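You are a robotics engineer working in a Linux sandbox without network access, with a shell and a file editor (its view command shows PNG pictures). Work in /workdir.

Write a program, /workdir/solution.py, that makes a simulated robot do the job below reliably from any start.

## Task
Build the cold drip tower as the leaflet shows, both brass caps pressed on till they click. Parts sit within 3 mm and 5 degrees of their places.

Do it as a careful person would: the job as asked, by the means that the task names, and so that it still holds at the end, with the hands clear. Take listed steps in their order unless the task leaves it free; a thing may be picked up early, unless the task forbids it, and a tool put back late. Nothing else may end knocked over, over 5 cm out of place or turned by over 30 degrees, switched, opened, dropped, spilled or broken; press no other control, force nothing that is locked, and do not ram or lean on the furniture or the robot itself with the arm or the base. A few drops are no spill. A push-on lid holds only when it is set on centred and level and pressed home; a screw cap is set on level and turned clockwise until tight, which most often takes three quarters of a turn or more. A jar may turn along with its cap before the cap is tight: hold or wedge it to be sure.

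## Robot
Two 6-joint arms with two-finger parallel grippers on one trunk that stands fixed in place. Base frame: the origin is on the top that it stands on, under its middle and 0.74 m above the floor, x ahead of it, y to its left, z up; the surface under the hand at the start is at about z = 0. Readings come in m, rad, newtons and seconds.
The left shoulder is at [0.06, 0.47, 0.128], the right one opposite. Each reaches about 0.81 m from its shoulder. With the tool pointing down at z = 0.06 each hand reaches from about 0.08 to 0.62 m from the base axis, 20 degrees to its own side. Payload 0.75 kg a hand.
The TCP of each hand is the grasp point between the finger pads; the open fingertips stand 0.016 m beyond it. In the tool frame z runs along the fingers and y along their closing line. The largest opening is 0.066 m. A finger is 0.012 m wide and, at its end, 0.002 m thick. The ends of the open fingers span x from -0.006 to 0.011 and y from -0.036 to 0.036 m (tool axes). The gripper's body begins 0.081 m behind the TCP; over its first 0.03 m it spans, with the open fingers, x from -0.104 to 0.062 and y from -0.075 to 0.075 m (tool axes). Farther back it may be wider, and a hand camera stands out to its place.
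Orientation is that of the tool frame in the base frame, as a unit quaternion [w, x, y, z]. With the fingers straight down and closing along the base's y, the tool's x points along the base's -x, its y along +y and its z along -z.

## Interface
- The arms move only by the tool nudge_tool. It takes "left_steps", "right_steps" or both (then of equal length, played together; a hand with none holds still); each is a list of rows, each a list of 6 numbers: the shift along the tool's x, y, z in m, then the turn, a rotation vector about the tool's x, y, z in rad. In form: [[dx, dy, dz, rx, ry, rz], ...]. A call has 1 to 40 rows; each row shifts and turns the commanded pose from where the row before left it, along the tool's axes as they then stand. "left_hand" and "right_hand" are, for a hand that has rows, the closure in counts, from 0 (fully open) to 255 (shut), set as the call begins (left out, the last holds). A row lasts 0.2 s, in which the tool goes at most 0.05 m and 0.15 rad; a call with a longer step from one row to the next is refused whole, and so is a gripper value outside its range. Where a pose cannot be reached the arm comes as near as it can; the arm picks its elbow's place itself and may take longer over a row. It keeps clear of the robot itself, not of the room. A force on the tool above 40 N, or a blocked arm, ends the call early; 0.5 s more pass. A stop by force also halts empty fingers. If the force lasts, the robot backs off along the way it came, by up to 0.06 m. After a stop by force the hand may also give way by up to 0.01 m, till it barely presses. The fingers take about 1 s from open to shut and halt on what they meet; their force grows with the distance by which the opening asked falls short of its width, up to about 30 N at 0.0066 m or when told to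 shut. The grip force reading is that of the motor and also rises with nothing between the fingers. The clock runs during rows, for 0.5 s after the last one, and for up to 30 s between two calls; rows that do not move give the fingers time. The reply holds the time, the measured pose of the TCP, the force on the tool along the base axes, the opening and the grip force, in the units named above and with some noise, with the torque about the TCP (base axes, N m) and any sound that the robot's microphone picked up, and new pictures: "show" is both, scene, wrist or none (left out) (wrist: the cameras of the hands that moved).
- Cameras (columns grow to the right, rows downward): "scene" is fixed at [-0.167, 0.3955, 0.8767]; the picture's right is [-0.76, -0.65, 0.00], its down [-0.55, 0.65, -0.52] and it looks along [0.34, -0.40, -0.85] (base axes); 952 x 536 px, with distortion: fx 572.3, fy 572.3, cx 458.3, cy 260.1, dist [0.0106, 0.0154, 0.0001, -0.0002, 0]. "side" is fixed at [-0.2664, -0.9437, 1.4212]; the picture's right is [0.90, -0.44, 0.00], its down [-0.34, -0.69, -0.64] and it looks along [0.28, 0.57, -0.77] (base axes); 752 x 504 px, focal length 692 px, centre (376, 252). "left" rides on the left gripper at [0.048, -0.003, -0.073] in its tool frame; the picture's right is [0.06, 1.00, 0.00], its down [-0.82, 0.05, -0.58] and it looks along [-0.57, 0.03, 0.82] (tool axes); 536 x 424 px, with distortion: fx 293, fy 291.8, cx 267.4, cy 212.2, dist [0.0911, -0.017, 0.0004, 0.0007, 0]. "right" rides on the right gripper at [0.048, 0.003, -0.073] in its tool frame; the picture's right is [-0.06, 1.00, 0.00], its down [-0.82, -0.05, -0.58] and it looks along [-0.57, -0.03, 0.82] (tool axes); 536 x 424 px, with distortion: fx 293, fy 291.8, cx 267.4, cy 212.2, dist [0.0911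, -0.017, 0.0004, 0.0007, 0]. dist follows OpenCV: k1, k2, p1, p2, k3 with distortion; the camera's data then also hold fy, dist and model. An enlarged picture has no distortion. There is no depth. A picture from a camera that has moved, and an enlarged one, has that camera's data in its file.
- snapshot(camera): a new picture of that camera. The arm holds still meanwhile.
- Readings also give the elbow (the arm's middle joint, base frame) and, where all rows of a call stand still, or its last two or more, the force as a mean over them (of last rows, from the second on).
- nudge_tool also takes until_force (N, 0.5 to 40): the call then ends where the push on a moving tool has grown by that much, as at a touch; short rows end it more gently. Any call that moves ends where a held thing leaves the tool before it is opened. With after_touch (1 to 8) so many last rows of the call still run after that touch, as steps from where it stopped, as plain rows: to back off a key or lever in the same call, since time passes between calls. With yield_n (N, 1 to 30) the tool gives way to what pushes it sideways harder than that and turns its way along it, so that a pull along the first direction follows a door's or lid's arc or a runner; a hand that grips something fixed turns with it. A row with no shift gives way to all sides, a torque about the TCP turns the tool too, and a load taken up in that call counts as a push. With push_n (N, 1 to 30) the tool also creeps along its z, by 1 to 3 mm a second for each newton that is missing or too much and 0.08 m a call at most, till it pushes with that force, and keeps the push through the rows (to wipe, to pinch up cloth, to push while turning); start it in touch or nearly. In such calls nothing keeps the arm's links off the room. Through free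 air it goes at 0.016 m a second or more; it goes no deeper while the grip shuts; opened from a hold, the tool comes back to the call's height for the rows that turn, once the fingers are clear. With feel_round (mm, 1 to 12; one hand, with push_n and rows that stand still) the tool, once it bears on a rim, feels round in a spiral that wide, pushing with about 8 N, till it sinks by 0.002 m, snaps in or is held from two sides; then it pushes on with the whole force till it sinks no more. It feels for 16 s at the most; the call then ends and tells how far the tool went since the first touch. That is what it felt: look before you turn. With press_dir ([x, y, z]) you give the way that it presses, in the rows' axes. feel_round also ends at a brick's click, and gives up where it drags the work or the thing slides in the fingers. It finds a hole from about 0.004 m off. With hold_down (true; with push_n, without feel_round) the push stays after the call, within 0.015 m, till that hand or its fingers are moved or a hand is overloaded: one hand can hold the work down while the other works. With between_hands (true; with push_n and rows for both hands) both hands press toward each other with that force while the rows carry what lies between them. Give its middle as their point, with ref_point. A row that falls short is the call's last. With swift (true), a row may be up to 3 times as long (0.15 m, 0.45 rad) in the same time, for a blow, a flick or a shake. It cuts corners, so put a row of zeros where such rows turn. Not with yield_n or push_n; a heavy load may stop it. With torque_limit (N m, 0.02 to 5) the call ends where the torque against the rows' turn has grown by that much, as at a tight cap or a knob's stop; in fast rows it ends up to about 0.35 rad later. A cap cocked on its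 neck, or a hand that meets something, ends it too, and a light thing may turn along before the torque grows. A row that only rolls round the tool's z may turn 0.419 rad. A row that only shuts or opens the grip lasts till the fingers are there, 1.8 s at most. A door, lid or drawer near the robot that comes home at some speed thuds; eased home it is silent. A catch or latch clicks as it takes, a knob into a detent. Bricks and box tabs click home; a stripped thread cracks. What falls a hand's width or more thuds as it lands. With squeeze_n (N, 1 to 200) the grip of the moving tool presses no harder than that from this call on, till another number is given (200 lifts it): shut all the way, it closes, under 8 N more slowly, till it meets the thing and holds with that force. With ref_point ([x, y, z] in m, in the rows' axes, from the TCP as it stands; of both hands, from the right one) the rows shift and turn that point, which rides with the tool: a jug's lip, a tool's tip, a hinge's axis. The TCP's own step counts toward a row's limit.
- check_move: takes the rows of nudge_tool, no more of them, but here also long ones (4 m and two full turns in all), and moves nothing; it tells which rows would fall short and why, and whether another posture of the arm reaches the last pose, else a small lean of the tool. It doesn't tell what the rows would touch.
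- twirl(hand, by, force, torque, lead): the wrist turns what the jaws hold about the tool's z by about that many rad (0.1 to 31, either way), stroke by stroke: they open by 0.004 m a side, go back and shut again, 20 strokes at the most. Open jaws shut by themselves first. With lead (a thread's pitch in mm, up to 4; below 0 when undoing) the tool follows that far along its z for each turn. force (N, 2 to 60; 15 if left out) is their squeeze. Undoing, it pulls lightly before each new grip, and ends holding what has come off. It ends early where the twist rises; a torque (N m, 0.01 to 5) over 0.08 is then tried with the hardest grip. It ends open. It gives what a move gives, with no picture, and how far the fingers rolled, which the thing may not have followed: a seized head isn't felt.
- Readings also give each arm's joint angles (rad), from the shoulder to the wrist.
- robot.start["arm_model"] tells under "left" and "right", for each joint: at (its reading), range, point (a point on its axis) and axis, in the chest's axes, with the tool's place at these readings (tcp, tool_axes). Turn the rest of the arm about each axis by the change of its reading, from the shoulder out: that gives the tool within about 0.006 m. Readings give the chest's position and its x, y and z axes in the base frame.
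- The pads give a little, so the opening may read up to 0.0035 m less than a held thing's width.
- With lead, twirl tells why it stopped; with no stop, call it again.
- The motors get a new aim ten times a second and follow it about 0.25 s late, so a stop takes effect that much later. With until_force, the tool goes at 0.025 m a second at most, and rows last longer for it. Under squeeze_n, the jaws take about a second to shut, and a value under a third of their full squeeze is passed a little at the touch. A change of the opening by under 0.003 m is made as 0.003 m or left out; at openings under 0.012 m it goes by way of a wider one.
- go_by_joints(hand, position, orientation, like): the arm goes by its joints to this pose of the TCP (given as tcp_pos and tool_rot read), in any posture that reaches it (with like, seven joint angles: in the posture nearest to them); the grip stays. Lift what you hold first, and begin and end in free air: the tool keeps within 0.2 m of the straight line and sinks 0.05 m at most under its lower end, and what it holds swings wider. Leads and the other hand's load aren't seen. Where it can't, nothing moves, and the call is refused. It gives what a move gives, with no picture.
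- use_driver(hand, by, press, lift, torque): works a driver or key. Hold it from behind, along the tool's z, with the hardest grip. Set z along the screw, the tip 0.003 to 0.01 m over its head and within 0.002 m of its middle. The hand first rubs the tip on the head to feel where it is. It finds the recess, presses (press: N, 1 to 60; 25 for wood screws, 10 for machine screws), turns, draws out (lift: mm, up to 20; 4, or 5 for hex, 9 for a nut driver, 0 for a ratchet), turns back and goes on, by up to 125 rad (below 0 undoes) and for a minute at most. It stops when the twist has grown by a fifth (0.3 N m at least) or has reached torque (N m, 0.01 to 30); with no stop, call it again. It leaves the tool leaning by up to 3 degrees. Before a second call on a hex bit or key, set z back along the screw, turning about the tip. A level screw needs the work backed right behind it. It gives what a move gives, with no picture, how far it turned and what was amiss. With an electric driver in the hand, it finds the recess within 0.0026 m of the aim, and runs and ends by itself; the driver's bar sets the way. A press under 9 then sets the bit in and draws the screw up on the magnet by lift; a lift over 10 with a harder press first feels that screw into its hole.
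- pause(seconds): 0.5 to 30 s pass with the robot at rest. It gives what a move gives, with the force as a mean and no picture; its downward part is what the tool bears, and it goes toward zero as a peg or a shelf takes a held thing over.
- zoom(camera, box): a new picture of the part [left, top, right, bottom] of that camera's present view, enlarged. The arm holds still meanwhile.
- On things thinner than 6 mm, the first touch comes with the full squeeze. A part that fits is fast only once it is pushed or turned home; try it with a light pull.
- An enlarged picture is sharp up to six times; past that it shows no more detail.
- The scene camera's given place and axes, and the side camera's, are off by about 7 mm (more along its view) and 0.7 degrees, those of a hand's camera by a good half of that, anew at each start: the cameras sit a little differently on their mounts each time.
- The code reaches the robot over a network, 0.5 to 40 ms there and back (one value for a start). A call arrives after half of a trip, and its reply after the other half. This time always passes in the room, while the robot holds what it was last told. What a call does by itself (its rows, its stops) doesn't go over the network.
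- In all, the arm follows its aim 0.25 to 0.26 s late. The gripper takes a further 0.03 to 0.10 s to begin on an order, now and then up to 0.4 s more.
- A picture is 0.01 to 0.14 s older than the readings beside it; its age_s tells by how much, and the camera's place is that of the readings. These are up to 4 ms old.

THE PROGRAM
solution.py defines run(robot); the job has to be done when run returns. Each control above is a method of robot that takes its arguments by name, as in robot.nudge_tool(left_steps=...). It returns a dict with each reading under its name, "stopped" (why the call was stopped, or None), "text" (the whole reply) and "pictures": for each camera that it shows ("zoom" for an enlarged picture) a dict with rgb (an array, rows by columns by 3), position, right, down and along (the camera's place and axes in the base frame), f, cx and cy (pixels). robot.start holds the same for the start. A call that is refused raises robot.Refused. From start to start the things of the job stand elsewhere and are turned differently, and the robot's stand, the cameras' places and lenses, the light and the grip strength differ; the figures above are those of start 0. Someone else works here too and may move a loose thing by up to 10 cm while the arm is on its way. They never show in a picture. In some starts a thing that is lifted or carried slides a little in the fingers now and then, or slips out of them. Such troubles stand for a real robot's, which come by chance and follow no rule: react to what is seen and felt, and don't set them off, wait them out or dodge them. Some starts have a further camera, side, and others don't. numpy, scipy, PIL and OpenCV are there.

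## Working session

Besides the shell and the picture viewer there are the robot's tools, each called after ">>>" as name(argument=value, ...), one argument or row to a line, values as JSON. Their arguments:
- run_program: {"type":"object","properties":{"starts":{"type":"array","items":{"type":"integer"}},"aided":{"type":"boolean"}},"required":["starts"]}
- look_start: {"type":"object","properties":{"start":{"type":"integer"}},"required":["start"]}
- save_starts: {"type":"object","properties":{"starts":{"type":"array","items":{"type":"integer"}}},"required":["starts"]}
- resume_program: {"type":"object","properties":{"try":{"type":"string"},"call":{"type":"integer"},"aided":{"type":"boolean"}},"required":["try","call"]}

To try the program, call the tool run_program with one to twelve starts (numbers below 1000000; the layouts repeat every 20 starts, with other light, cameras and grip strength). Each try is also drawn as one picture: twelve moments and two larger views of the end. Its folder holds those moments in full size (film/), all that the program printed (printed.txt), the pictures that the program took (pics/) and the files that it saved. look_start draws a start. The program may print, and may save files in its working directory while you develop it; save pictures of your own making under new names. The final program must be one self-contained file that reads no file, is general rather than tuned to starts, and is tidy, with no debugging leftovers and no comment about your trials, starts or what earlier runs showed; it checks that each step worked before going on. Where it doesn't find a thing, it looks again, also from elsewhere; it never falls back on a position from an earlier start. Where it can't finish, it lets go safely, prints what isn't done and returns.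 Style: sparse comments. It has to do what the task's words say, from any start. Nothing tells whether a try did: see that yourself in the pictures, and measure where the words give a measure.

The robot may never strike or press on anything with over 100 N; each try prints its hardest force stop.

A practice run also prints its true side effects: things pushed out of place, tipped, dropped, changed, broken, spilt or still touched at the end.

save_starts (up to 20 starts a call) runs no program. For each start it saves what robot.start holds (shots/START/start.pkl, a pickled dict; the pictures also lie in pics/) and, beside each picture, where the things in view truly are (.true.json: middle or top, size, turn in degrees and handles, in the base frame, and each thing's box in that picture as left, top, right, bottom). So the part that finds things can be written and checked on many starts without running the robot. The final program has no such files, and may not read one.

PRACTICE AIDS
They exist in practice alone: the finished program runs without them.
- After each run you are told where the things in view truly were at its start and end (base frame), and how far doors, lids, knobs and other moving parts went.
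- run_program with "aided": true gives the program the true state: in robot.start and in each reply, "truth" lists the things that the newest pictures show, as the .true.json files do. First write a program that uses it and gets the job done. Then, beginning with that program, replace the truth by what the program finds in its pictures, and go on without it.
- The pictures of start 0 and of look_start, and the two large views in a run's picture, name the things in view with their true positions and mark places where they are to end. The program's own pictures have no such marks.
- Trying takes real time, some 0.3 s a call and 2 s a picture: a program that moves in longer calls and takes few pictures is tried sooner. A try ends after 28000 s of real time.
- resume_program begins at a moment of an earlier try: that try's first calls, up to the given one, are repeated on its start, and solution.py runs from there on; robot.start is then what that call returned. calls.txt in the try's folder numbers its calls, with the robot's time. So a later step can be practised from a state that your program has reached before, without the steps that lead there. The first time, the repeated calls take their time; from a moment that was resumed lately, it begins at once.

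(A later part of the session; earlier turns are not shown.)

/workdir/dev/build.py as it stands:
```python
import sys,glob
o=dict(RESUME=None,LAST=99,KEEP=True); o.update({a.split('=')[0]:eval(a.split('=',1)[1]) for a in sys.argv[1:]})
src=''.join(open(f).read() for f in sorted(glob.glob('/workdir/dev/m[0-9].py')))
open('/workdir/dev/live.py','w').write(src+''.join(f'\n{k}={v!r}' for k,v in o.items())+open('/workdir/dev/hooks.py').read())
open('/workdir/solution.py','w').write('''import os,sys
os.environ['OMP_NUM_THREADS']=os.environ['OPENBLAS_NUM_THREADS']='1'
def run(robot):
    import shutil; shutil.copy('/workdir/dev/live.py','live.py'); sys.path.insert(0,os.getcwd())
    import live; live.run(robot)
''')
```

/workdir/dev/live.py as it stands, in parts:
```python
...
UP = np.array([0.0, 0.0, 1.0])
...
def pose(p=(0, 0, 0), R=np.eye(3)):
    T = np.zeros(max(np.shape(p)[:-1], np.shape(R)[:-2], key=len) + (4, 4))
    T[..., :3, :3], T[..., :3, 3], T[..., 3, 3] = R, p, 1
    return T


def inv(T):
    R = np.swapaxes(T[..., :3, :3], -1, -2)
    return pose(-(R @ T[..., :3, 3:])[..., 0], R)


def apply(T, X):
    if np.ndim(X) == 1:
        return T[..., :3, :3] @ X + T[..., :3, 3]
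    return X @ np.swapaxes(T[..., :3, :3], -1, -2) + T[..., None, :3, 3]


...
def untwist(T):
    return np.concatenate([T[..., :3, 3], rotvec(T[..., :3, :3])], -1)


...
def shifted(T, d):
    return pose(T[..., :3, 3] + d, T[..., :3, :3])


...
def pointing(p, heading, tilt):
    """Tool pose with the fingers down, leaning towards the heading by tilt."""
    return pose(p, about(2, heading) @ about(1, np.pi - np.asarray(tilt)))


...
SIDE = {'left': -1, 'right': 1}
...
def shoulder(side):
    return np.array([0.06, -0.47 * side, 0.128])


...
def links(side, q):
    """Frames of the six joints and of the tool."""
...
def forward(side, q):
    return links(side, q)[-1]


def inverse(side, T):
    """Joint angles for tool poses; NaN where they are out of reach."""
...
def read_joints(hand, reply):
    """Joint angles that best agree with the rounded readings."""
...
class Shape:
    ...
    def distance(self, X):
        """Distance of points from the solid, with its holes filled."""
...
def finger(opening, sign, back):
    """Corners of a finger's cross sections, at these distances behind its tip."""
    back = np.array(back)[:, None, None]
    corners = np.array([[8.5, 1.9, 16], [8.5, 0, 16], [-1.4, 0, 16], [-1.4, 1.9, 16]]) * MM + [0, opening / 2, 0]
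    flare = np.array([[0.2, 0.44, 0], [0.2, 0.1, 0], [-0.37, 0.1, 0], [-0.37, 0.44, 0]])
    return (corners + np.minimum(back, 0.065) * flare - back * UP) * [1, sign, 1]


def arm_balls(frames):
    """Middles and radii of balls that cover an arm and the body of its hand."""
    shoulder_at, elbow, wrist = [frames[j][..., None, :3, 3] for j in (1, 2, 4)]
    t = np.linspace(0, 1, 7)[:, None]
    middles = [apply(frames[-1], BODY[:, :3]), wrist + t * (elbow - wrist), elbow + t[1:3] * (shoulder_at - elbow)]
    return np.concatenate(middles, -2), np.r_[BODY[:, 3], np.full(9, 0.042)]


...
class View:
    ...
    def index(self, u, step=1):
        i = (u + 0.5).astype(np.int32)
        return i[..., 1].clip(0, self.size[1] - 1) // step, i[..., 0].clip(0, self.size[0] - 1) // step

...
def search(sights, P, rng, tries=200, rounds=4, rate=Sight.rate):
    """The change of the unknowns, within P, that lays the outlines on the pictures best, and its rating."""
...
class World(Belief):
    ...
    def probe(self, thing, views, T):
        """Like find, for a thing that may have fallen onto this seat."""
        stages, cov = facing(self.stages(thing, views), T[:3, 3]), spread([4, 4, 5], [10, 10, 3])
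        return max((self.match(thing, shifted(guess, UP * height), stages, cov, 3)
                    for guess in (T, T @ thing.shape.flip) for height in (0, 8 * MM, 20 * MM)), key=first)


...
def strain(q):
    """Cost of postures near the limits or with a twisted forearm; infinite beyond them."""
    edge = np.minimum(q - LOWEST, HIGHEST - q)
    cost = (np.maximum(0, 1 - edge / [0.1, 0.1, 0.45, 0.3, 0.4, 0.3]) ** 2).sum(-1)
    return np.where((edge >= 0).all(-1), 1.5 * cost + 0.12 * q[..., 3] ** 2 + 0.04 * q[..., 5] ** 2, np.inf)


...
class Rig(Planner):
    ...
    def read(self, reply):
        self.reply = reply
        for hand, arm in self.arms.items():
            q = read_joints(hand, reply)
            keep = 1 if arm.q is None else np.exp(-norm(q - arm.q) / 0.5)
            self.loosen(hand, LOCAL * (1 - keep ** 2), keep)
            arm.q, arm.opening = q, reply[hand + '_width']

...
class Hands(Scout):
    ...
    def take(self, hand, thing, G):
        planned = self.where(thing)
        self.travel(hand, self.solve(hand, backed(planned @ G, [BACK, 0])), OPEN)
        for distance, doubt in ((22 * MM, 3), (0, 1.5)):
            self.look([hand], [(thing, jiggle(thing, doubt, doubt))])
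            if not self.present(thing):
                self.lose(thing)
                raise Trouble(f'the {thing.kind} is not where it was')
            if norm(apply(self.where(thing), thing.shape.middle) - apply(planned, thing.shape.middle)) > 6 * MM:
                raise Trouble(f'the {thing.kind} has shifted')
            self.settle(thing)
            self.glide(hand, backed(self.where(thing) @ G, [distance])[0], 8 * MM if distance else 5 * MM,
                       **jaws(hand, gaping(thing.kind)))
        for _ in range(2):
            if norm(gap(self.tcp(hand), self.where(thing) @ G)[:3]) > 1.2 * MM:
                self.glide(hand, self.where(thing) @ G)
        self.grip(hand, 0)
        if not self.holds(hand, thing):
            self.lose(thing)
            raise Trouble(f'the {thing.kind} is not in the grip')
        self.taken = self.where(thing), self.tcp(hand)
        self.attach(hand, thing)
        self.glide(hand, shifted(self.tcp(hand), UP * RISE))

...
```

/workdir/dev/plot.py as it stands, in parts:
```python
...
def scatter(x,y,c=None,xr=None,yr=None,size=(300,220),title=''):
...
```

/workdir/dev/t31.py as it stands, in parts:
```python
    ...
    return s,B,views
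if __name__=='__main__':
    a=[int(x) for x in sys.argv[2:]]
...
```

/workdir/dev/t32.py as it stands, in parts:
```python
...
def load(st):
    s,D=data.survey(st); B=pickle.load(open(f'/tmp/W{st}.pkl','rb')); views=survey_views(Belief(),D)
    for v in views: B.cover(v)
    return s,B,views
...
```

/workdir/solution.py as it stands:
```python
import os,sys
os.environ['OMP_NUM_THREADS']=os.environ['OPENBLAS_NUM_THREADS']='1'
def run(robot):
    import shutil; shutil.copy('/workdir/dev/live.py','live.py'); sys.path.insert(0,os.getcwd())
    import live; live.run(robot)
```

>>> run_program(
  starts=[45,48],
)

```text
start 45: the program ran to its end; ended at 236 s after 147 calls; force stops 0; side effects: none; picture: runs/016_start45/film.png
truly, at the start (base frame, m): drip tower base middle [0.305, -0.037, 0.017], turned 89.0 degrees; long dark post middle [0.368, 0.33, 0.064], turned -90.0 degrees; short pale post middle [0.368, -0.31, 0.057], turned -90.0 degrees; wooden deck middle [0.436, 0.265, 0.015], turned -90.0 degrees; long dark post middle [0.368, 0.27, 0.064], turned -90.0 degrees; short pale post middle [0.368, -0.37, 0.057], turned -90.0 degrees; wooden deck middle [0.48, -0.399, 0.011], turned 60.0 degrees; glass carafe middle [0.363, 0.17, 0.04], turned -90.0 degrees; white carafe lid middle [0.258, 0.132, 0.017], turned 47.0 degrees; amber coffee chamber middle [0.228, 0.431, 0.024], turned 0.0 degrees; filter plunger middle [0.308, 0.312, 0.037], turned -25.0 degrees; black chamber lid middle [0.183, 0.304, 0.009], turned -45.0 degrees; blue water glass middle [0.173, -0.142, 0.03], turned -64.0 degrees; drip needle middle [0.337, -0.232, 0.051], turned -11.0 degrees; blue lid middle [0.263, -0.404, 0.017], turned 134.0 degrees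; brass cap middle [0.436, 0.142, 0.021], turned -90.0 degrees
truly, at the end (base frame, m): drip tower base middle [0.305, -0.037, 0.017], turned 89.0 degrees; long dark post middle [0.304, -0.109, 0.074], turned -154.0 degrees; short pale post middle [0.368, -0.31, 0.057], turned -90.0 degrees; wooden deck middle [0.436, 0.265, 0.015], turned -90.0 degrees; long dark post middle [0.306, 0.035, 0.074], turned -118.0 degrees; short pale post middle [0.368, -0.37, 0.057], turned -90.0 degrees; wooden deck middle [0.306, -0.036, 0.109], turned 89.0 degrees; glass carafe middle [0.306, -0.037, 0.044], turned -115.0 degrees; white carafe lid middle [0.306, -0.037, 0.075], turned 2.0 degrees; amber coffee chamber middle [0.228, 0.431, 0.024], turned 0.0 degrees; filter plunger middle [0.308, 0.312, 0.037], turned -25.0 degrees; black chamber lid middle [0.183, 0.304, 0.009], turned -45.0 degrees; blue water glass middle [0.173, -0.142, 0.03], turned -64.0 degrees; drip needle middle [0.337, -0.232, 0.051], turned -11.0 degrees; blue lid middle [0.263, -0.404, 0.017], turned 134.0 degrees; brass cap middle [0.436, 0.142, 0.021], turned -90.0 degrees

start 48: the program ran to its end; ended at 226 s after 146 calls; force stops 0; side effects: none; picture: runs/016_start48/film.png
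truly, at the start (base frame, m): drip tower base middle [0.249, 0.031, 0.017], turned -42.0 degrees; long dark post middle [0.318, 0.38, 0.064], turned -90.0 degrees; short pale post middle [0.318, -0.26, 0.057], turned -90.0 degrees; wooden deck middle [0.407, 0.375, 0.015], turned -107.0 degrees; long dark post middle [0.318, 0.32, 0.064], turned -90.0 degrees; short pale post middle [0.318, -0.32, 0.057], turned -90.0 degrees; wooden deck middle [0.415, -0.336, 0.014], turned -91.0 degrees; glass carafe middle [0.287, 0.222, 0.04], turned -168.0 degrees; white carafe lid middle [0.174, 0.274, 0.017], turned 59.0 degrees; amber coffee chamber middle [0.221, 0.479, 0.024], turned 1.0 degrees; filter plunger middle [0.243, 0.295, 0.037], turned -90.0 degrees; black chamber lid middle [0.101, 0.263, 0.007], turned -82.0 degrees; blue water glass middle [0.214, -0.128, 0.04], turned 31.0 degrees; drip needle middle [0.376, -0.113, 0.051], turned -55.0 degrees; blue lid middle [0.254, -0.261, 0.017], turned 75.0 degrees; brass cap middle [0.364, 0.212, 0.021], turned -95.0 degrees
truly, at the end (base frame, m): drip tower base middle [0.249, 0.031, 0.017], turned -42.0 degrees; long dark post middle [0.303, -0.017, 0.074], turned -134.0 degrees; short pale post middle [0.318, -0.26, 0.057], turned -90.0 degrees; wooden deck middle [0.407, 0.375, 0.015], turned -107.0 degrees; long dark post middle [0.196, 0.08, 0.074], turned -159.0 degrees; short pale post middle [0.318, -0.32, 0.057], turned -90.0 degrees; wooden deck middle [0.248, 0.031, 0.109], turned -42.0 degrees; glass carafe middle [0.249, 0.032, 0.044], turned 169.0 degrees; white carafe lid middle [0.249, 0.031, 0.075], turned 115.0 degrees; amber coffee chamber middle [0.221, 0.479, 0.024], turned 1.0 degrees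; filter plunger middle [0.243, 0.295, 0.037], turned -90.0 degrees; black chamber lid middle [0.101, 0.263, 0.007], turned -82.0 degrees; blue water glass middle [0.214, -0.128, 0.04], turned 31.0 degrees; drip needle middle [0.376, -0.113, 0.051], turned -55.0 degrees; blue lid middle [0.254, -0.261, 0.017], turned 75.0 degrees; brass cap middle [0.364, 0.212, 0.021], turned -95.0 degrees
```

```bash
cd /workdir/runs; for s in 45 48; do cut -c1-420 016_start$s/log.txt | grep -v "steer\|stir" | tail -n 32; echo; done; cat 016_start45/printed.txt | tail -5
```

```text
  look 8 c70 t117  inhand [8.4 0.0 20.4] ax [-27.3 0.0 -50.4] off [2.0 -2.7 48.0] [-0.1 -0.1] l:whitel0.66 r:whitel0.67
  look 9 c74 t121  inhand [8.5 0.0 20.1] ax [-27.2 0.0 -50.4] off [-1.1 0.6 10.7] [0.3 0.1] l:whitel0.61 r:whitel0.72
  look 10 c80 t128  l:whitel0.62 r:whitel0.73
 SITS True white lid [0.8 -0.8 -0.1] 0.3 0.69
FILL 2 dark post call 80 cpu 40
 take left dark post at [370.4 326.7 9.8] lean 0 tilt 0.50
  look 11 c82 t136  l:darkpo0.66 l:darkpo0.64
  look 12 c84 t139  l:darkpo0.72 l:darkpo0.66
  gripped width 20.4 force 23.2 inhand [41.8 -0.0 72.5] ax [-27.6 0.0 -50.2]
  look 13 c91 t154  inhand [41.8 0.1 71.8] ax [-27.3 -0.0 -50.4] off [0.9 -2.6 53.2] [0.4 0.2] l:darkpo0.55 r:darkpo0.51 r:darkpo0.67
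  look 14 c95 t158  inhand [41.8 0.2 71.8] ax [-27.2 -0.0 -50.4] off [-0.5 -1.3 17.7] [-0.0 0.2] l:darkpo0.59 r:darkpo0.46 r:carafe0.23
  look 15 c102 t167  l:darkpo0.65 r:darkpo0.54 r:darkpo0.55 r:carafe0.20
 SITS True dark post [0.4 -0.3 -0.1] 0.2 0.60
FILL 3 dark post call 102 cpu 48
 take left dark post at [369.8 266.8 9.8] lean 0 tilt 0.25
  look 16 c104 t173  l:darkpo0.67
  look 17 c106 t176  l:darkpo0.66
  gripped width 20.5 force 23.5 inhand [22.9 0.0 80.0] ax [-14.3 -0.0 -55.5]
  look 18 c113 t188  inhand [22.7 0.4 79.7] ax [-13.9 -0.3 -55.6] off [1.7 -1.4 53.5] [0.1 0.4] l:darkpo0.65 r:darkpo0.71
  look 19 c117 t192  inhand [22.7 0.5 79.6] ax [-13.9 -0.3 -55.6] off [0.5 -0.6 18.0] [0.2 -0.1] l:darkpo0.64 r:darkpo0.70
  look 20 c124 t200  l:darkpo0.70 r:darkpo0.62
 SITS True dark post [0.7 -0.1 -0.0] 0.3 0.66
FILL 4 deck call 124 cpu 54
 take right deck at [476.1 -402.4 5.7] lean 12 tilt 0.25
  look 21 c126 t207  r:deck0.84
  look 22 c128 t209  r:deck0.80
  gripped width 55.1 force 22.7 inhand [6.5 -0.0 18.3] ax [-14.3 0.0 -55.5]
  look 23 c135 t223  inhand [7.1 -0.0 24.0] ax [-13.8 -0.0 -55.6] off [0.9 -0.6 56.8] [-0.0 -0.2] l:deck0.80 r:deck0.78 r:deck0.77
  look 24 c139 t227  inhand [7.2 0.0 24.0] ax [-13.8 -0.1 -55.6] off [0.7 0.4 28.1] [-0.2 0.1] l:deck0.76 r:deck0.80 r:deck0.74
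  look 25 c147 t236  l:deck0.79 r:deck0.78 r:deck0.77
 SITS True deck [0.3 -0.7 -0.1] 0.1 0.78
FILL 5 chamber call 147 cpu 60

  look 8 c67 t112  inhand [7.2 0.1 21.1] ax [-14.1 -0.1 -55.5] off [1.3 1.8 46.3] [-0.2 -0.1] l:whitel0.77 r:whitel0.48
  look 9 c71 t116  inhand [7.2 0.1 21.3] ax [-14.2 -0.1 -55.5] off [-0.5 0.2 12.1] [0.1 0.0] l:whitel0.79 r:whitel0.57 r:plunge0.23
  look 10 c78 t124  l:whitel0.70 r:whitel0.65 r:carafe0.23
 SITS True white lid [0.7 -0.6 0.1] 0.3 0.68
FILL 2 dark post call 78 cpu 54
 take left dark post at [313.2 379.3 9.9] lean 0 tilt 0.25
  look 11 c80 t131  l:darkpo0.60 l:darkpo0.81
  look 12 c82 t133  l:darkpo0.56 l:darkpo0.84
  gripped width 20.4 force 32.8 inhand [22.5 -0.0 80.3] ax [-13.9 0.0 -55.6]
  look 13 c89 t146  inhand [22.2 -0.6 79.8] ax [-13.5 0.6 -55.7] off [0.4 -2.4 53.3] [-0.3 0.5] l:darkpo0.58 r:darkpo0.72 r:darkpo0.73 r:carafe0.24
  look 14 c93 t151  inhand [22.2 -0.6 79.9] ax [-13.6 0.6 -55.7] off [-0.6 -0.5 17.8] [0.2 0.1] l:darkpo0.59 r:darkpo0.75 r:carafe0.21
  look 15 c100 t159  l:darkpo0.75 r:darkpo0.62 r:darkpo0.92
 SITS True dark post [0.2 -0.4 0.3] 0.2 0.70
FILL 3 dark post call 100 cpu 61
 take left dark post at [312.9 319.3 9.9] lean 0 tilt 0.25
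  look 16 c102 t164  l:darkpo0.68
  look 17 c104 t167  l:darkpo0.68
  gripped width 20.4 force 33.7 inhand [23.0 -0.0 80.4] ax [-14.3 0.0 -55.5]
  look 18 c111 t178  inhand [22.6 -0.5 79.1] ax [-13.8 0.4 -55.6] off [-0.5 -0.1 53.7] [0.2 0.4] l:leafle0.03 l:darkpo0.57 l:darkpo0.65 r:darkpo0.67 r:darkpo0.65
  look 19 c115 t183  inhand [22.6 -0.5 79.2] ax [-13.7 0.5 -55.6] off [0.8 -0.1 18.9] [-0.1 0.0] l:darkpo0.67 l:darkpo0.63 r:darkpo0.68 r:darkpo0.62
  look 20 c122 t190  l:darkpo0.68 l:darkpo0.74 r:darkpo0.66 r:darkpo0.69
 SITS True dark post [0.1 0.5 0.3] 0.2 0.72
FILL 4 deck call 122 cpu 67
 take right deck at [406.4 -337.4 9.2] lean 7 tilt 0.50
  look 21 c124 t196  r:deck0.80
  look 22 c126 t199  r:deck0.81
  gripped width 55.0 force 33.0 inhand [8.3 -0.0 18.2] ax [-27.5 0.0 -50.3]
  look 23 c135 t214  inhand [8.5 0.1 18.3] ax [-27.5 0.0 -50.3] off [2.4 -1.6 61.0] [-0.2 0.3] l:deck0.85 r:deck0.87
  look 24 c139 t218  inhand [8.5 0.1 18.3] ax [-27.5 0.0 -50.3] off [0.9 -0.4 27.1] [-0.2 0.2] l:deck0.84 l:glass0.23 r:deck0.83
  look 25 c146 t226  l:deck0.83 r:deck0.87
 SITS True deck [-0.3 -0.4 0.1] 0.1 0.85
FILL 5 chamber call 146 cpu 74
```

```bash
cd /workdir/dev; python3 build.py LAST=6 KEEP=False "RESUME=('/workdir/runs/016_start45/state5.pkl',147)"
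```

```text
(no output)
```

>>> resume_program(
  try="016_start45",
  call=147,
)

```text
start 45: the program ran to its end; ended at 394 s after 96 calls; force stops 0; side effects: none; picture: runs/017_start45/film.png
truly, at the start (base frame, m): drip tower base middle [0.305, -0.037, 0.017], turned 89.0 degrees; long dark post middle [0.368, 0.33, 0.064], turned -90.0 degrees; short pale post middle [0.368, -0.31, 0.057], turned -90.0 degrees; wooden deck middle [0.436, 0.265, 0.015], turned -90.0 degrees; long dark post middle [0.368, 0.27, 0.064], turned -90.0 degrees; short pale post middle [0.368, -0.37, 0.057], turned -90.0 degrees; wooden deck middle [0.48, -0.399, 0.011], turned 60.0 degrees; glass carafe middle [0.363, 0.17, 0.04], turned -90.0 degrees; white carafe lid middle [0.258, 0.132, 0.017], turned 47.0 degrees; amber coffee chamber middle [0.228, 0.431, 0.024], turned 0.0 degrees; filter plunger middle [0.308, 0.312, 0.037], turned -25.0 degrees; black chamber lid middle [0.183, 0.304, 0.009], turned -45.0 degrees; blue water glass middle [0.173, -0.142, 0.03], turned -64.0 degrees; drip needle middle [0.337, -0.232, 0.051], turned -11.0 degrees; blue lid middle [0.263, -0.404, 0.017], turned 134.0 degrees; brass cap middle [0.436, 0.142, 0.021], turned -90.0 degrees
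truly, at the end (base frame, m): drip tower base middle [0.305, -0.037, 0.017], turned 89.0 degrees; long dark post middle [0.304, -0.109, 0.074], turned -154.0 degrees; short pale post middle [0.368, -0.31, 0.057], turned -90.0 degrees; wooden deck middle [0.436, 0.265, 0.015], turned -90.0 degrees; long dark post middle [0.306, 0.035, 0.074], turned -118.0 degrees; short pale post middle [0.368, -0.37, 0.057], turned -90.0 degrees; wooden deck middle [0.306, -0.036, 0.109], turned 89.0 degrees; glass carafe middle [0.306, -0.037, 0.044], turned -115.0 degrees; white carafe lid middle [0.306, -0.037, 0.075], turned 2.0 degrees; amber coffee chamber middle [0.228, 0.431, 0.024], turned 0.0 degrees; filter plunger middle [0.308, 0.312, 0.037], turned -25.0 degrees; black chamber lid middle [0.183, 0.304, 0.009], turned -45.0 degrees; blue water glass middle [0.173, -0.142, 0.03], turned -64.0 degrees; drip needle middle [0.337, -0.232, 0.051], turned -11.0 degrees; blue lid middle [0.263, -0.404, 0.017], turned 134.0 degrees; brass cap middle [0.436, 0.142, 0.021], turned -90.0 degrees
chamber: the move was cut short: out of reach
chamber: the move was cut short: out of reach
chamber: the move was cut short: out of reach
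chamber: the move was cut short: out of reach
chamber: the move was cut short: out of reach
chamber: the move was cut short: out of reach
chamber: the move was cut short: out of reach
chamber: the move was cut short: out of reach
chamber: the move was cut short: out of reach
chamber: the move was cut short: out of reach
Not in place: chamber, plunger, black lid, pale post, pale post, deck, cap, cap, glass, needle, blue lid
```

```bash
cd /workdir/runs; cut -c1-420 017_start45/log.txt | head -14; cd ../dev; cat > t53.py <<'E'
import re,sys
exec(''.join(open(f'/workdir/dev/m{k}.py').read() for k in range(1,8)))
for l in open('/workdir/runs/017_start45/log.txt'):
    if 'out of reach' in l and '!!' in l:
        q=np.delete(eval(l[l.rindex('['):]),2); F=links(-1,q)
        print(q.round(2),F[-1][:3,3].round(3),F[-1][:3,:3].T.round(2).tolist(),'wrist',F[4][:3,3].round(3),'elbow',F[2][:3,3].round(3)); 
        m,r=arm_balls(F); d=FIXTURES[0][0].distance(apply(inv(FIXTURES[0][1]),m))-r; print((d*1e3).round()); break
E
python3 t53.py
```

```text
 take left chamber at [230.7 401.8 24.2] lean 90 tilt 0.90
  look 26 c149 t245  l:chambe0.68
  look 27 c151 t248  l:chambe0.73
   !! 152 nudge_tool None ["left hand out of reach, approached as far as the arm can: row 1 (row 1: the arm would meet the robot's body; short by 0.004 m and 0.0 rad)"] [-0.646, -0.108, 0.0, 2.587, 0.623, 1.194, 0.532]
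  TROUBLE the move was cut short: out of reach
 take left chamber at [230.7 401.8 24.2] lean 90 tilt 0.90
  look 28 c157 t255  l:chambe0.69
  look 29 c159 t258  l:chambe0.72
   !! 160 nudge_tool None ["left hand out of reach, approached as far as the arm can: row 2 (row 2: the arm would meet the robot's body; short by 0.005 m and 0.0 rad)"] [-0.654, -0.113, 0.0, 2.588, 0.616, 1.194, 0.534]
  TROUBLE the move was cut short: out of reach
 take left chamber at [230.7 401.8 24.2] lean 90 tilt 0.90
  look 30 c165 t266  l:chambe0.68
  look 31 c167 t268  l:chambe0.70
   !! 168 nudge_tool None ["left hand out of reach, approached as far as the arm can: row 2 (row 2: the arm would meet the robot's body; short by 0.005 m and 0.0 rad)"] [-0.651, -0.108, 0.0, 2.59, 0.618, 1.197, 0.524]
[-0.65 -0.11  2.59  0.62  1.19  0.53] [0.235 0.466 0.045] [[-0.01, -0.76, 0.65], [-1.0, -0.01, -0.03], [0.03, -0.65, -0.76]] wrist [0.229 0.597 0.196] elbow [0.081 0.486 0.433]
[133. 111.  85.  59.  34. 133. 106.  79.  52.  26.  84.  95.  72.  73.
  83.  92.  70.  69.  89. 122. 161. 201. 150.  99.]
```

```bash
cd /workdir; cat > /tmp/probe_tail.py <<'E'

import pickle
def run(robot):
    rng=np.random.default_rng(1); out=[]
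    for n in range(1100):
        hand='left' if n%4 else 'right'; side=SIDE[hand]
        T0=forward(side,read_joints(hand,robot.start))
        while True:
            if n<800:
                a=rng.uniform(-1.1,0.7)*-side; d=np.array([np.cos(a),np.sin(a),0]); p=shoulder(side)*[1,1,0]+0.27*d+UP*rng.uniform(0.01,0.16); step=-d*0.005
            else:
                a=rng.uniform(-0.3,1.5)*-side; d=np.array([np.cos(a),np.sin(a),0]); p=0.24*d+UP*rng.uniform(0.01,0.3); step=-d*0.005
            T=pointing(p,rng.uniform(-np.pi,np.pi),rng.uniform(-0.3,1.3))
            Ts=np.array([shifted(T,step*k) for k in range(34)]); q=inverse(side,Ts); ok=np.isfinite(strain(q))
            m=len(ok) if ok.all() else np.argmin(ok)
            if m>=16: break
        q0=inverse(side,T0); way=forward(side,np.linspace(q0,q[0],7))
        poses=np.concatenate([way,Ts[1:m]])
        rows=untwist(inv(poses[:-1])@poses[1:])
        try: r=robot.check_move(**{hand+'_steps':rows.tolist()}); out.append((hand,q[:m],r['text']))
        except robot.Refused as e: out.append((hand,q[:m],'REFUSED '+str(e)))
    pickle.dump(out,open('probe.pkl','wb'))
E
cat dev/m[1-7].py /tmp/probe_tail.py > solution.py
```

```text
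(no output)
```

>>> resume_program(
  try="016_start45",
  call=2,
)

```text
start 45: the program ran to its end; ended at 13 s after 1100 calls; force stops 0; side effects: none; picture: runs/018_start45/film.png
truly, at the start (base frame, m): drip tower base middle [0.305, -0.037, 0.017], turned 89.0 degrees; long dark post middle [0.368, 0.33, 0.064], turned -90.0 degrees; short pale post middle [0.368, -0.31, 0.057], turned -90.0 degrees; wooden deck middle [0.436, 0.265, 0.015], turned -90.0 degrees; long dark post middle [0.368, 0.27, 0.064], turned -90.0 degrees; short pale post middle [0.368, -0.37, 0.057], turned -90.0 degrees; wooden deck middle [0.48, -0.399, 0.011], turned 60.0 degrees; glass carafe middle [0.363, 0.17, 0.04], turned -90.0 degrees; white carafe lid middle [0.258, 0.132, 0.017], turned 47.0 degrees; amber coffee chamber middle [0.228, 0.431, 0.024], turned 0.0 degrees; filter plunger middle [0.308, 0.312, 0.037], turned -25.0 degrees; black chamber lid middle [0.183, 0.304, 0.009], turned -45.0 degrees; blue water glass middle [0.173, -0.142, 0.03], turned -64.0 degrees; drip needle middle [0.337, -0.232, 0.051], turned -11.0 degrees; blue lid middle [0.263, -0.404, 0.017], turned 134.0 degrees; brass cap middle [0.436, 0.142, 0.021], turned -90.0 degrees
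truly, at the end (base frame, m): drip tower base middle [0.305, -0.037, 0.017], turned 89.0 degrees; long dark post middle [0.368, 0.33, 0.064], turned -90.0 degrees; short pale post middle [0.368, -0.31, 0.057], turned -90.0 degrees; wooden deck middle [0.436, 0.265, 0.015], turned -90.0 degrees; long dark post middle [0.368, 0.27, 0.064], turned -90.0 degrees; short pale post middle [0.368, -0.37, 0.057], turned -90.0 degrees; wooden deck middle [0.48, -0.399, 0.011], turned 60.0 degrees; glass carafe middle [0.363, 0.17, 0.04], turned -90.0 degrees; white carafe lid middle [0.258, 0.132, 0.017], turned 47.0 degrees; amber coffee chamber middle [0.228, 0.431, 0.024], turned 0.0 degrees; filter plunger middle [0.308, 0.312, 0.037], turned -25.0 degrees; black chamber lid middle [0.183, 0.304, 0.009], turned -45.0 degrees; blue water glass middle [0.173, -0.142, 0.03], turned -64.0 degrees; drip needle middle [0.337, -0.232, 0.051], turned -11.0 degrees; blue lid middle [0.263, -0.404, 0.017], turned 134.0 degrees; brass cap middle [0.436, 0.142, 0.021], turned -90.0 degrees
```

```bash
cd /workdir/dev; python3 - <<'E'
import pickle
o=pickle.load(open('/workdir/runs/018_start45/probe.pkl','rb'))
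for h,q,t in o[:7]: print(h,len(q),t[:520],'\n')
E
```

```text
right 34 right hand would fall short: row 28, 29, 30, 31, 32, 33, 34, 35, 36, 37, 38, 39 (row 28: the arm would meet the robot's body; short by 0.005 m and 0.0 rad; no clear posture reaches the last pose from here) 

left 34 left hand would fall short: row 25, 26, 27, 28, 29, 30, 31, 32, 33, 34, 35, 36, 37, 38, 39 (row 25: the arm would meet the robot's body; short by 0.006 m and 0.0 rad; no clear posture reaches the last pose from here) 

left 34 every row is in reach 

left 34 left hand would fall short: row 29, 30, 31, 32, 33, 34, 35, 36, 37, 38, 39 (row 29: the arm would meet the robot's body; short by 0.007 m and 0.0 rad; no clear posture reaches the last pose from here) 

right 34 every row is in reach 

left 34 every row is in reach 

left 20 left hand would fall short: row 25 (row 25: the arm would meet the robot's body; short by 0.007 m and 0.0 rad; no clear posture reaches the last pose from here; it does with the tool turned by [-0.175, 0.192, 0.0] rad about the base axes) 
```

```bash
cd /workdir/dev; cat > t54.py <<'E'
import pickle,re,collections
exec(''.join(open(f'/workdir/dev/m{k}.py').read() for k in range(1,8)))
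o=pickle.load(open('/workdir/runs/018_start45/probe.pkl','rb'))
why=collections.Counter(); B=[]; FREE=[]
for n,(h,q,t) in enumerate(o):
    m=re.search(r'\(row (\d+): ([^;]*); short by ([\d.]+)',t)
    if not m: why[t[:30]]+=1; FREE.append((n,h,q)); continue
    r=int(m[1])-6; why[m[2],r<=0]+=1
    if r>0 and 'body' in m[2]:
        k=r-float(m[3])/0.005
        if k>0: i=int(k); B.append((n,h,q[i]+(q[min(i+1,len(q)-1)]-q[i])*(k-i))); FREE.append((n,h,q[:i+1]))
print(why)
def clear(h,q):
    F=links(SIDE[h],q); m,r=arm_balls(F)
    cuts=np.concatenate([finger(OPEN,s,np.array([0,.03,.06])) for s in (1,-1)]).reshape(-1,3)
    m=np.concatenate([m,apply(F[-1],cuts)],-2); r=np.r_[r,np.zeros(len(cuts))]
    return np.min([s.distance(apply(inv(T),m))-r for s,T in FIXTURES],0),m
if __name__=='__main__':
    import matplotlib; matplotlib.use('Agg'); import matplotlib.pyplot as plt
    fig,ax=plt.subplots(2,3,figsize=(15,9))
    for row,sel in enumerate([lambda n:n<800,lambda n:n>=800]):
        D=np.array([(clear(h,q)[0].min(),clear(h,q)[0].argmin(),q[2]) for n,h,q in B if sel(n)]); print(len(D))
        if len(D): ax[row,0].scatter(D[:,1],D[:,0]*1e3,c=D[:,2],s=8)
        for n,h,q in B:
            if sel(n):
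                d,m=clear(h,q); k=d.argmin(); c=shoulder(SIDE[h])[:2]*(n<800); ax[row,1].plot(norm(m[k,:2]-c)*1e3,m[k,2]*1e3,'.',color=plt.cm.tab20(k%20))
        ax[row,2].hist([clear(h,q)[0].min()*1e3 for n,h,q in FREE if sel(n)],40)
    plt.tight_layout(); plt.savefig('/workdir/v/a.png',dpi=70)
E
python3 t54.py
```

```text
Counter({'every row is in reach': 582, ("the arm would meet the robot's body", False): 513, ('the arm would meet the other arm', True): 5})Traceback (most recent call last):
  File "/workdir/dev/t54.py", line 19, in <module>
    import matplotlib; matplotlib.use('Agg'); import matplotlib.pyplot as plt
    ^^^^^^^^^^^^^^^^^
ModuleNotFoundError: No module named 'matplotlib'
```

View /workdir/v/a.png

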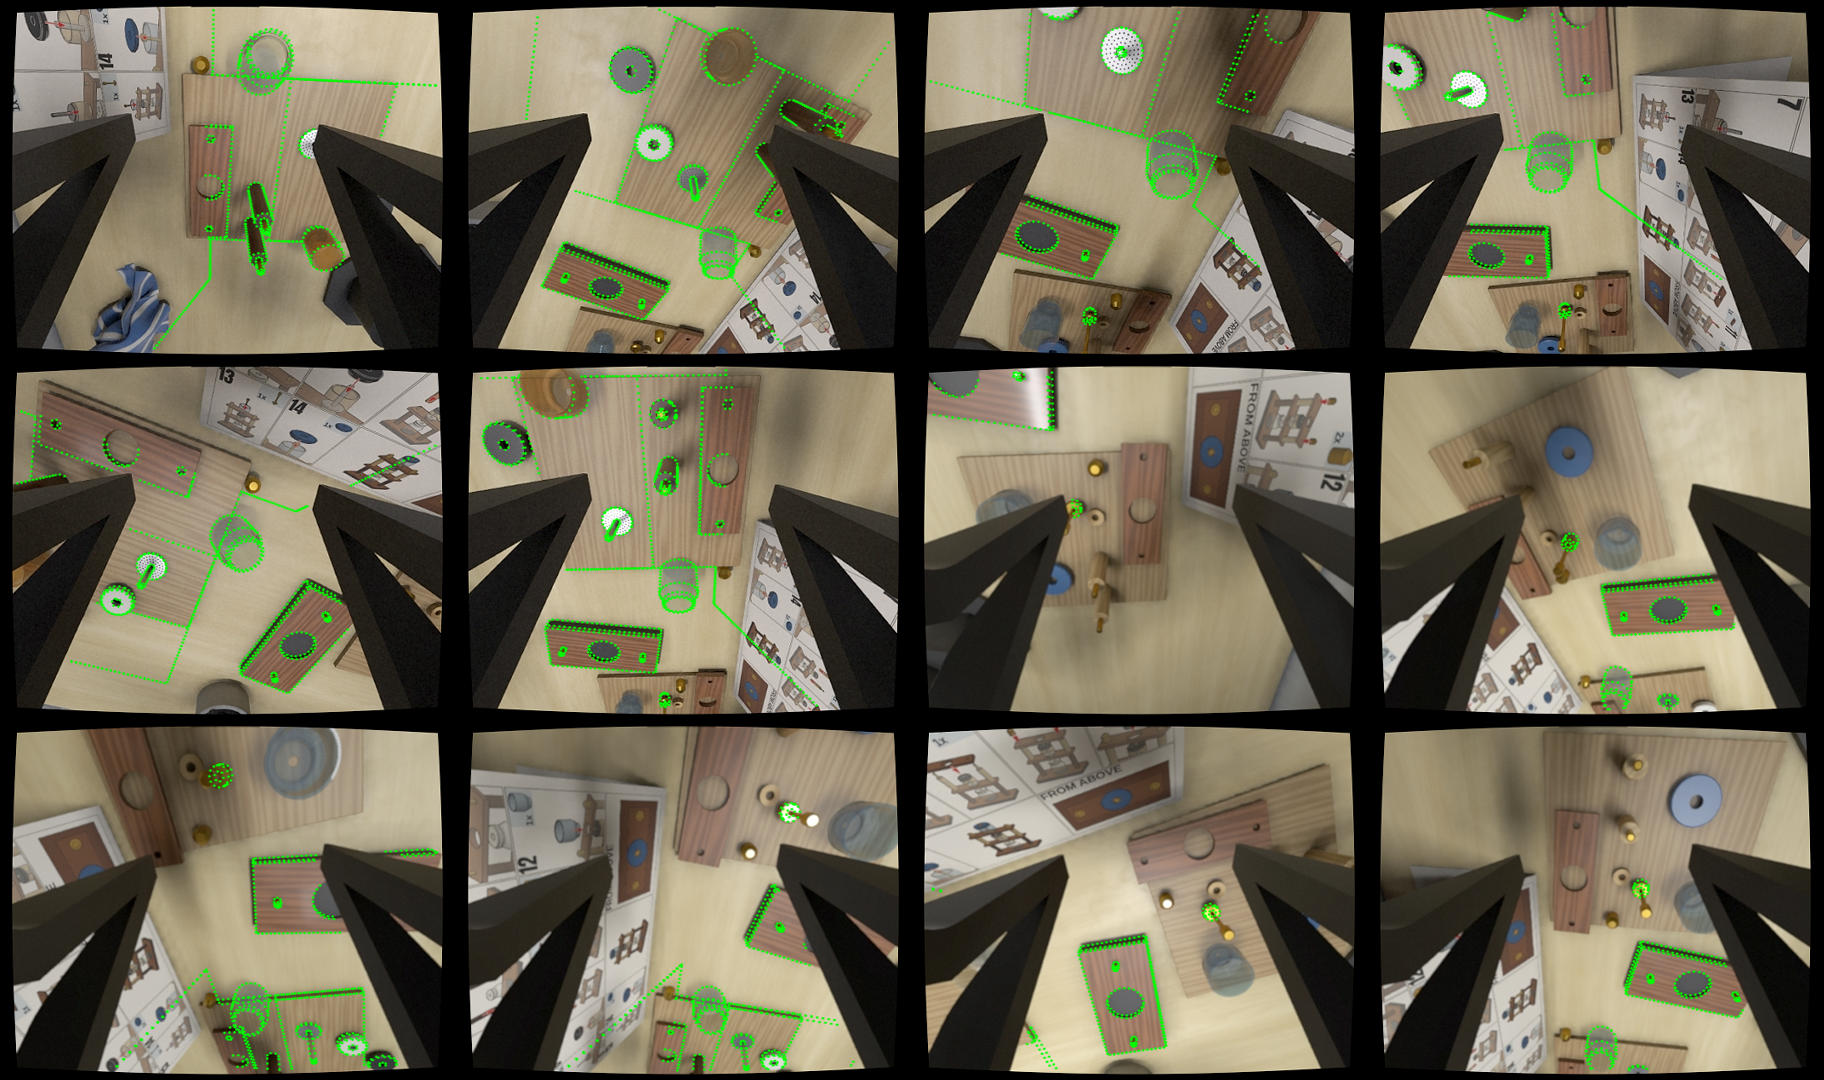

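```bash
cd /workdir/dev; python3 - <<'E'
s=open('t54.py').read(); s=s[:s.index("if __name__")]; open('t54.py','w').write(s)
E
cat > t55.py <<'E'
exec(open('t54.py').read())
for name,sel in (('shoulder',lambda n:n<800),('trunk',lambda n:n>=800)):
    G=collections.defaultdict(list)
    for n,h,q in B:
        if sel(n):
            d,m=clear(h,q); k=d.argmin(); c=shoulder(SIDE[h])[:2]*(n<800); G[k].append((d[k]*1e3,norm(m[k,:2]-c)*1e3,m[k,2]*1e3,q[2]*100))
    print(name)
    for k in sorted(G):
        a=np.array(G[k]); print(k,len(a),'clear',np.percentile(a[:,0],[0,25,50,75,100]).round(),'r',np.percentile(a[:,1],[0,50,100]).round(),'z',np.percentile(a[:,2],[0,50,100]).round(),'q2',np.percentile(a[:,3],[0,50,100]).round())
    print('free min',np.percentile([clear(h,q)[0].min()*1e3 for n,h,q in FREE if sel(n)],[0,5,25,50]).round())
E
python3 t55.py
```

```text
Counter({'every row is in reach': 582, ("the arm would meet the robot's body", False): 513, ('the arm would meet the other arm', True): 5})
shoulder
0 53 clear [-34.   3.  17.  21.  27.] r [ 67. 118. 128.] z [104. 145. 196.] q2 [253. 263. 274.]
4 58 clear [-30.   3.  11.  20.  32.] r [ 71. 112. 133.] z [104. 155. 189.] q2 [253. 263. 272.]
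5 70 clear [-43. -27.   3.  13.  31.] r [ 47. 104. 132.] z [103. 152. 190.] q2 [257. 270. 289.]
6 1 clear [-25. -25. -25. -25. -25.] r [76. 76. 76.] z [188. 188. 188.] q2 [275. 275. 275.]
9 65 clear [-30.  -7.   7.  14.  33.] r [ 48. 108. 136.] z [ 62. 151. 201.] q2 [254. 266. 286.]
10 50 clear [-49. -20.  -6.   6.  30.] r [ 43. 101. 133.] z [103. 164. 225.] q2 [242. 264. 278.]
12 55 clear [-53. -23.  -8.   3.  24.] r [ 42.  93. 126.] z [102. 150. 203.] q2 [255. 274. 289.]
14 1 clear [-11. -11. -11. -11. -11.] r [105. 105. 105.] z [200. 200. 200.] q2 [288. 288. 288.]
15 7 clear [ 3.  5.  8. 10. 24.] r [115. 123. 137.] z [199. 212. 218.] q2 [279. 284. 287.]
16 4 clear [ 2.  7. 16. 23. 25.] r [ 92. 125. 144.] z [202. 221. 231.] q2 [278. 280. 288.]
24 15 clear [ 1. 13. 19. 28. 38.] r [111. 123. 129.] z [ 5. 39. 59.] q2 [232. 247. 269.]
27 10 clear [ 8. 17. 27. 33. 40.] r [109. 119. 138.] z [19. 31. 89.] q2 [234. 246. 259.]
28 9 clear [11. 19. 21. 24. 26.] r [121. 128. 136.] z [24. 35. 38.] q2 [249. 261. 264.]
31 9 clear [ 9. 15. 22. 24. 30.] r [104. 124. 133.] z [ 28.  33. 115.] q2 [238. 261. 263.]
32 15 clear [-30. -23. -17.  21.  33.] r [ 47.  59. 130.] z [ 33. 141. 175.] q2 [250. 263. 271.]
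35 12 clear [-18.  17.  20.  27.  35.] r [ 53.  98. 113.] z [113. 126. 172.] q2 [244. 250. 256.]
36 13 clear [11. 14. 21. 27. 38.] r [113. 123. 134.] z [29. 38. 62.] q2 [233. 246. 260.]
37 1 clear [5. 5. 5. 5. 5.] r [115. 115. 115.] z [13. 13. 13.] q2 [266. 266. 266.]
39 16 clear [ 5. 20. 23. 27. 40.] r [104. 127. 140.] z [ 8. 29. 92.] q2 [228. 250. 259.]
40 12 clear [14. 17. 24. 28. 33.] r [122. 130. 143.] z [23. 36. 44.] q2 [246. 260. 267.]
43 7 clear [10. 14. 18. 24. 32.] r [105. 124. 131.] z [ 26.  32. 112.] q2 [242. 260. 267.]
44 10 clear [-32. -27.   1.  28.  33.] r [ 46.  95. 137.] z [ 25.  95. 176.] q2 [249. 265. 269.]
47 10 clear [-38.   6.  19.  29.  36.] r [ 40.  97. 129.] z [ 53. 135. 154.] q2 [246. 252. 267.]
free min [-54. -31. -18.   2.]
trunk
27 3 clear [-10. -10. -10. -10. -10.] r [55. 55. 55.] z [29. 37. 43.] q2 [161. 197. 221.]
28 1 clear [-23. -23. -23. -23. -23.] r [42. 42. 42.] z [67. 67. 67.] q2 [155. 155. 155.]
31 1 clear [-16. -16. -16. -16. -16.] r [49. 49. 49.] z [70. 70. 70.] q2 [156. 156. 156.]
38 1 clear [-10. -10. -10. -10. -10.] r [54. 54. 54.] z [10. 10. 10.] q2 [189. 189. 189.]
39 4 clear [-16. -14. -13. -12. -11.] r [49. 52. 54.] z [13. 26. 59.] q2 [168. 198. 218.]
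free min [-24. -11.  18.  44.]
```

```bash
cd /workdir/dev; cat > t56.py <<'E'
exec(open('t54.py').read())
from scipy.optimize import least_squares
Bq=[(h,q) for n,h,q in B if n<800]; Fq=[(h,q[-1]) for n,h,q in FREE if n<800]+[(h,q[max(len(q)-4,0)]) for n,h,q in FREE if n<800]
def prep(L):
    F=np.array([links(SIDE[h],q) for h,q in L]); base=np.array([pose(shoulder(SIDE[h])) for h,q in L])
    return inv(base)@F[:,-1], inv(F[:,0])@F[:,-1], inv(F[:,1])@F[:,-1]
PB,PF=prep(Bq),prep(Fq)
cuts=[(4,s*33,14,3) for s in (1,-1)]+[(2,s*39,-20,10) for s in (1,-1)]+[(0,s*45,-55,14) for s in (1,-1)]
H0=np.r_[BODY/MM,cuts]
def model(p,P,detail=False):
    H=H0+p[:H0.size].reshape(-1,4); a=p[H0.size:]
    X0,X1,X2=[apply(T,H[:,:3]*MM)/MM for T in P]
    def box(X,c,h,r): o=abs(X-c)-h; return norm(np.maximum(o,0),axis=-1)+np.minimum(o.max(-1),0)-r
    def cyl(X,R,z,r): o=np.stack([norm(X[...,:2],axis=-1)-R,X[...,2]-z],-1); return norm(np.maximum(o,0),axis=-1)+np.minimum(o.max(-1),0)-r
    d=np.array([cyl(X0,a[0],a[1],20),cyl(X0,a[2],a[3],20),box(X1,a[4:7],a[7:10],a[10]),box(X2,a[11:14],a[14:17],a[17])])-H[:,3]
    return d if detail else d.min((0,2))
def res(p): return np.r_[model(p,PB),np.minimum(model(p,PF),0),p[:H0.size]*REG]
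rng=np.random.default_rng(0); best=None
for REG in (3,0.3):
  best=None
  for k in range(4):
    p0=np.r_[np.zeros(H0.size),np.array([100,-100,70,-50,0,0,0,30,50,30,25,10,0,150,10,10,130,40])+rng.normal(0,10,18)]
    r=least_squares(res,p0,loss='soft_l1',f_scale=3,max_nfev=40)
    if best is None or r.cost<best.cost: best=r
  p=best.x; e=model(p,PB); print(REG,'cost',best.cost,'err',np.percentile(e,[0,2,25,50,75,98,100]).round(1)); print(p[H0.size:].round()); print((H0+p[:H0.size].reshape(-1,4)).round().astype(int).tolist())
  d=model(p,PB,1); print(np.bincount(d.min(2).argmin(0)),np.bincount(d.min(0).argmin(1)))
E
time python3 t56.py
```

```text
Still running in the background as job /tmp/bash_jobs.1000/a3cbc76e677d (pid 5971).
```

```bash
cat /tmp/bash_jobs.1000/a3cbc76e677d/stdout /tmp/bash_jobs.1000/a3cbc76e677d/stderr; top -bn1 | head -12
```

```text
top - 15:27:35 up  5:33,  0 users,  load average: 1.31, 0.99, 0.62
Tasks: 83 total, 2 running, 81 sleep, 0 d-sleep, 0 stopped, 0 zombie
%Cpu(s): 78.6 us,  4.8 sy,  0.0 ni, 16.7 id,  0.0 wa,  0.0 hi,  0.0 si,  0.0 st 
MiB Mem :   3984.7 total,   3540.6 free,    391.6 used,    287.6 buff/cache     
MiB Swap:      0.0 total,      0.0 free,      0.0 used.   3593.1 avail Mem 

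  PID USER      PR  NI    VIRT    RES    SHR S  %CPU  %MEM     TIME+ COMMAND
 5974 agent     20   0  553076 122580  53292 R 162.4   3.0   9:46.33 python3.13
  678 root      20   0       0      0      0 I   4.9   0.0   2:42.53 kdamond.0
    1 root      10 -10   66916  14076   9976 S   0.0   0.3   2:10.32 process_a+
    2 root      20   0       0      0      0 S   0.0   0.0   0:00.01 kthreadd
    3 root      20   0       0      0      0 S   0.0   0.0   0:00.00 pool_work+
```

```bash
kill -- -$(cat /tmp/bash_jobs.1000/a3cbc76e677d/pid); cd /workdir/dev; export OMP_NUM_THREADS=1 OPENBLAS_NUM_THREADS=1; python3 - <<'E'
s=open('t56.py').read()
s=s.replace("Fq=[(h,q[-1]) for n,h,q in FREE if n<800]+[(h,q[max(len(q)-4,0)]) for n,h,q in FREE if n<800]","Fq=[(h,q[-1]) for n,h,q in FREE if n<800 and n not in {b[0] for b in B}]")
s=s.replace("H0=np.r_[BODY/MM,cuts]","H0=np.r_[BODY[[0,4,5,9,10,11,12,13,14]]/MM,cuts]").replace("range(4)","range(2)").replace("max_nfev=40","max_nfev=25").replace("for REG in (3,0.3)","for REG in (0.4,)")
open('t56.py','w').write(s)
E
time timeout 400 python3 -u t56.py
```

```text
Counter({'every row is in reach': 582, ("the arm would meet the robot's body", False): 513, ('the arm would meet the other arm', True): 5})
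0.4 cost 2467.8805602170087 err [-13.3  -7.7  -2.4   0.1   2.7   7.4   9.8]
[101. -50.  84. -52. -26.   2.  33.  32.  68.  -1.  11.  25.   8. 164.
 -10.  19. 144.  41.]
[[-13, -52, -88, 20], [-19, 42, -87, 25], [5, -64, -84, 9], [-1, 55, -88, 17], [-81, -4, -113, 17], [-50, 0, -112, 23], [37, -7, -90, 15], [4, 4, -129, 48], [0, 0, -170, 40], [1, 32, 2, 5], [1, -32, 0, 6], [-1, 37, -37, 17], [-4, -37, -39, 19], [10, 47, -53, 9], [22, -55, -51, 0]]
[451   0  21  31] [ 11  23  36  26   4   0  21   3   0  67  66 100  87  26  33]
real	0m23.107s
user	0m22.062s
sys	0m0.985s
```

```bash
cd /workdir/dev; export OMP_NUM_THREADS=1 OPENBLAS_NUM_THREADS=1; python3 - <<'E'
s=open('t56.py').read()
s=s.replace("cyl(X0,a[2],a[3],20)","box(X0,np.array([0,0,-128]),np.array([a[2],a[18],a[3]+128]),a[19])").replace("[100,-100,70,-50,0,0,0,30,50,30,25,10,0,150,10,10,130,40])+rng.normal(0,10,18)","[60,-50,100,-50,-26,0,33,32,60,0,11,25,8,164,0,19,144,41,100,20])+rng.normal(0,3,20)")
open('t56.py','w').write(s)
E
time timeout 400 python3 -u t56.py
```

```text
Counter({'every row is in reach': 582, ("the arm would meet the robot's body", False): 513, ('the arm would meet the other arm', True): 5})
0.4 cost 2157.1862736518588 err [-11.9  -7.5  -1.8   0.2   2.2   7.1  10. ]
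[ 96. -49.  79. -55. -18.  -3.  42.  34.  77.  12. -13.   4.   4. 177.
 -19.  10. 131.  75.  48.  33.]
[[-11, -56, -94, 20], [-9, 52, -94, 23], [6, -63, -90, 12], [2, 56, -96, 15], [-73, -2, -114, 29], [-50, 0, -112, 23], [42, -3, -93, 14], [0, 0, -135, 40], [0, 0, -170, 40], [6, 7, 9, -1], [-2, -39, 11, -5], [0, 31, -6, 11], [0, -33, -16, 13], [-2, 36, -51, 25], [-2, -37, -54, 25]]
[222 235  10  36] [  8  20  32   7   9   0  19   0   0   6  22  88  62 122 108]
real	0m17.555s
user	0m17.270s
sys	0m0.280s
```

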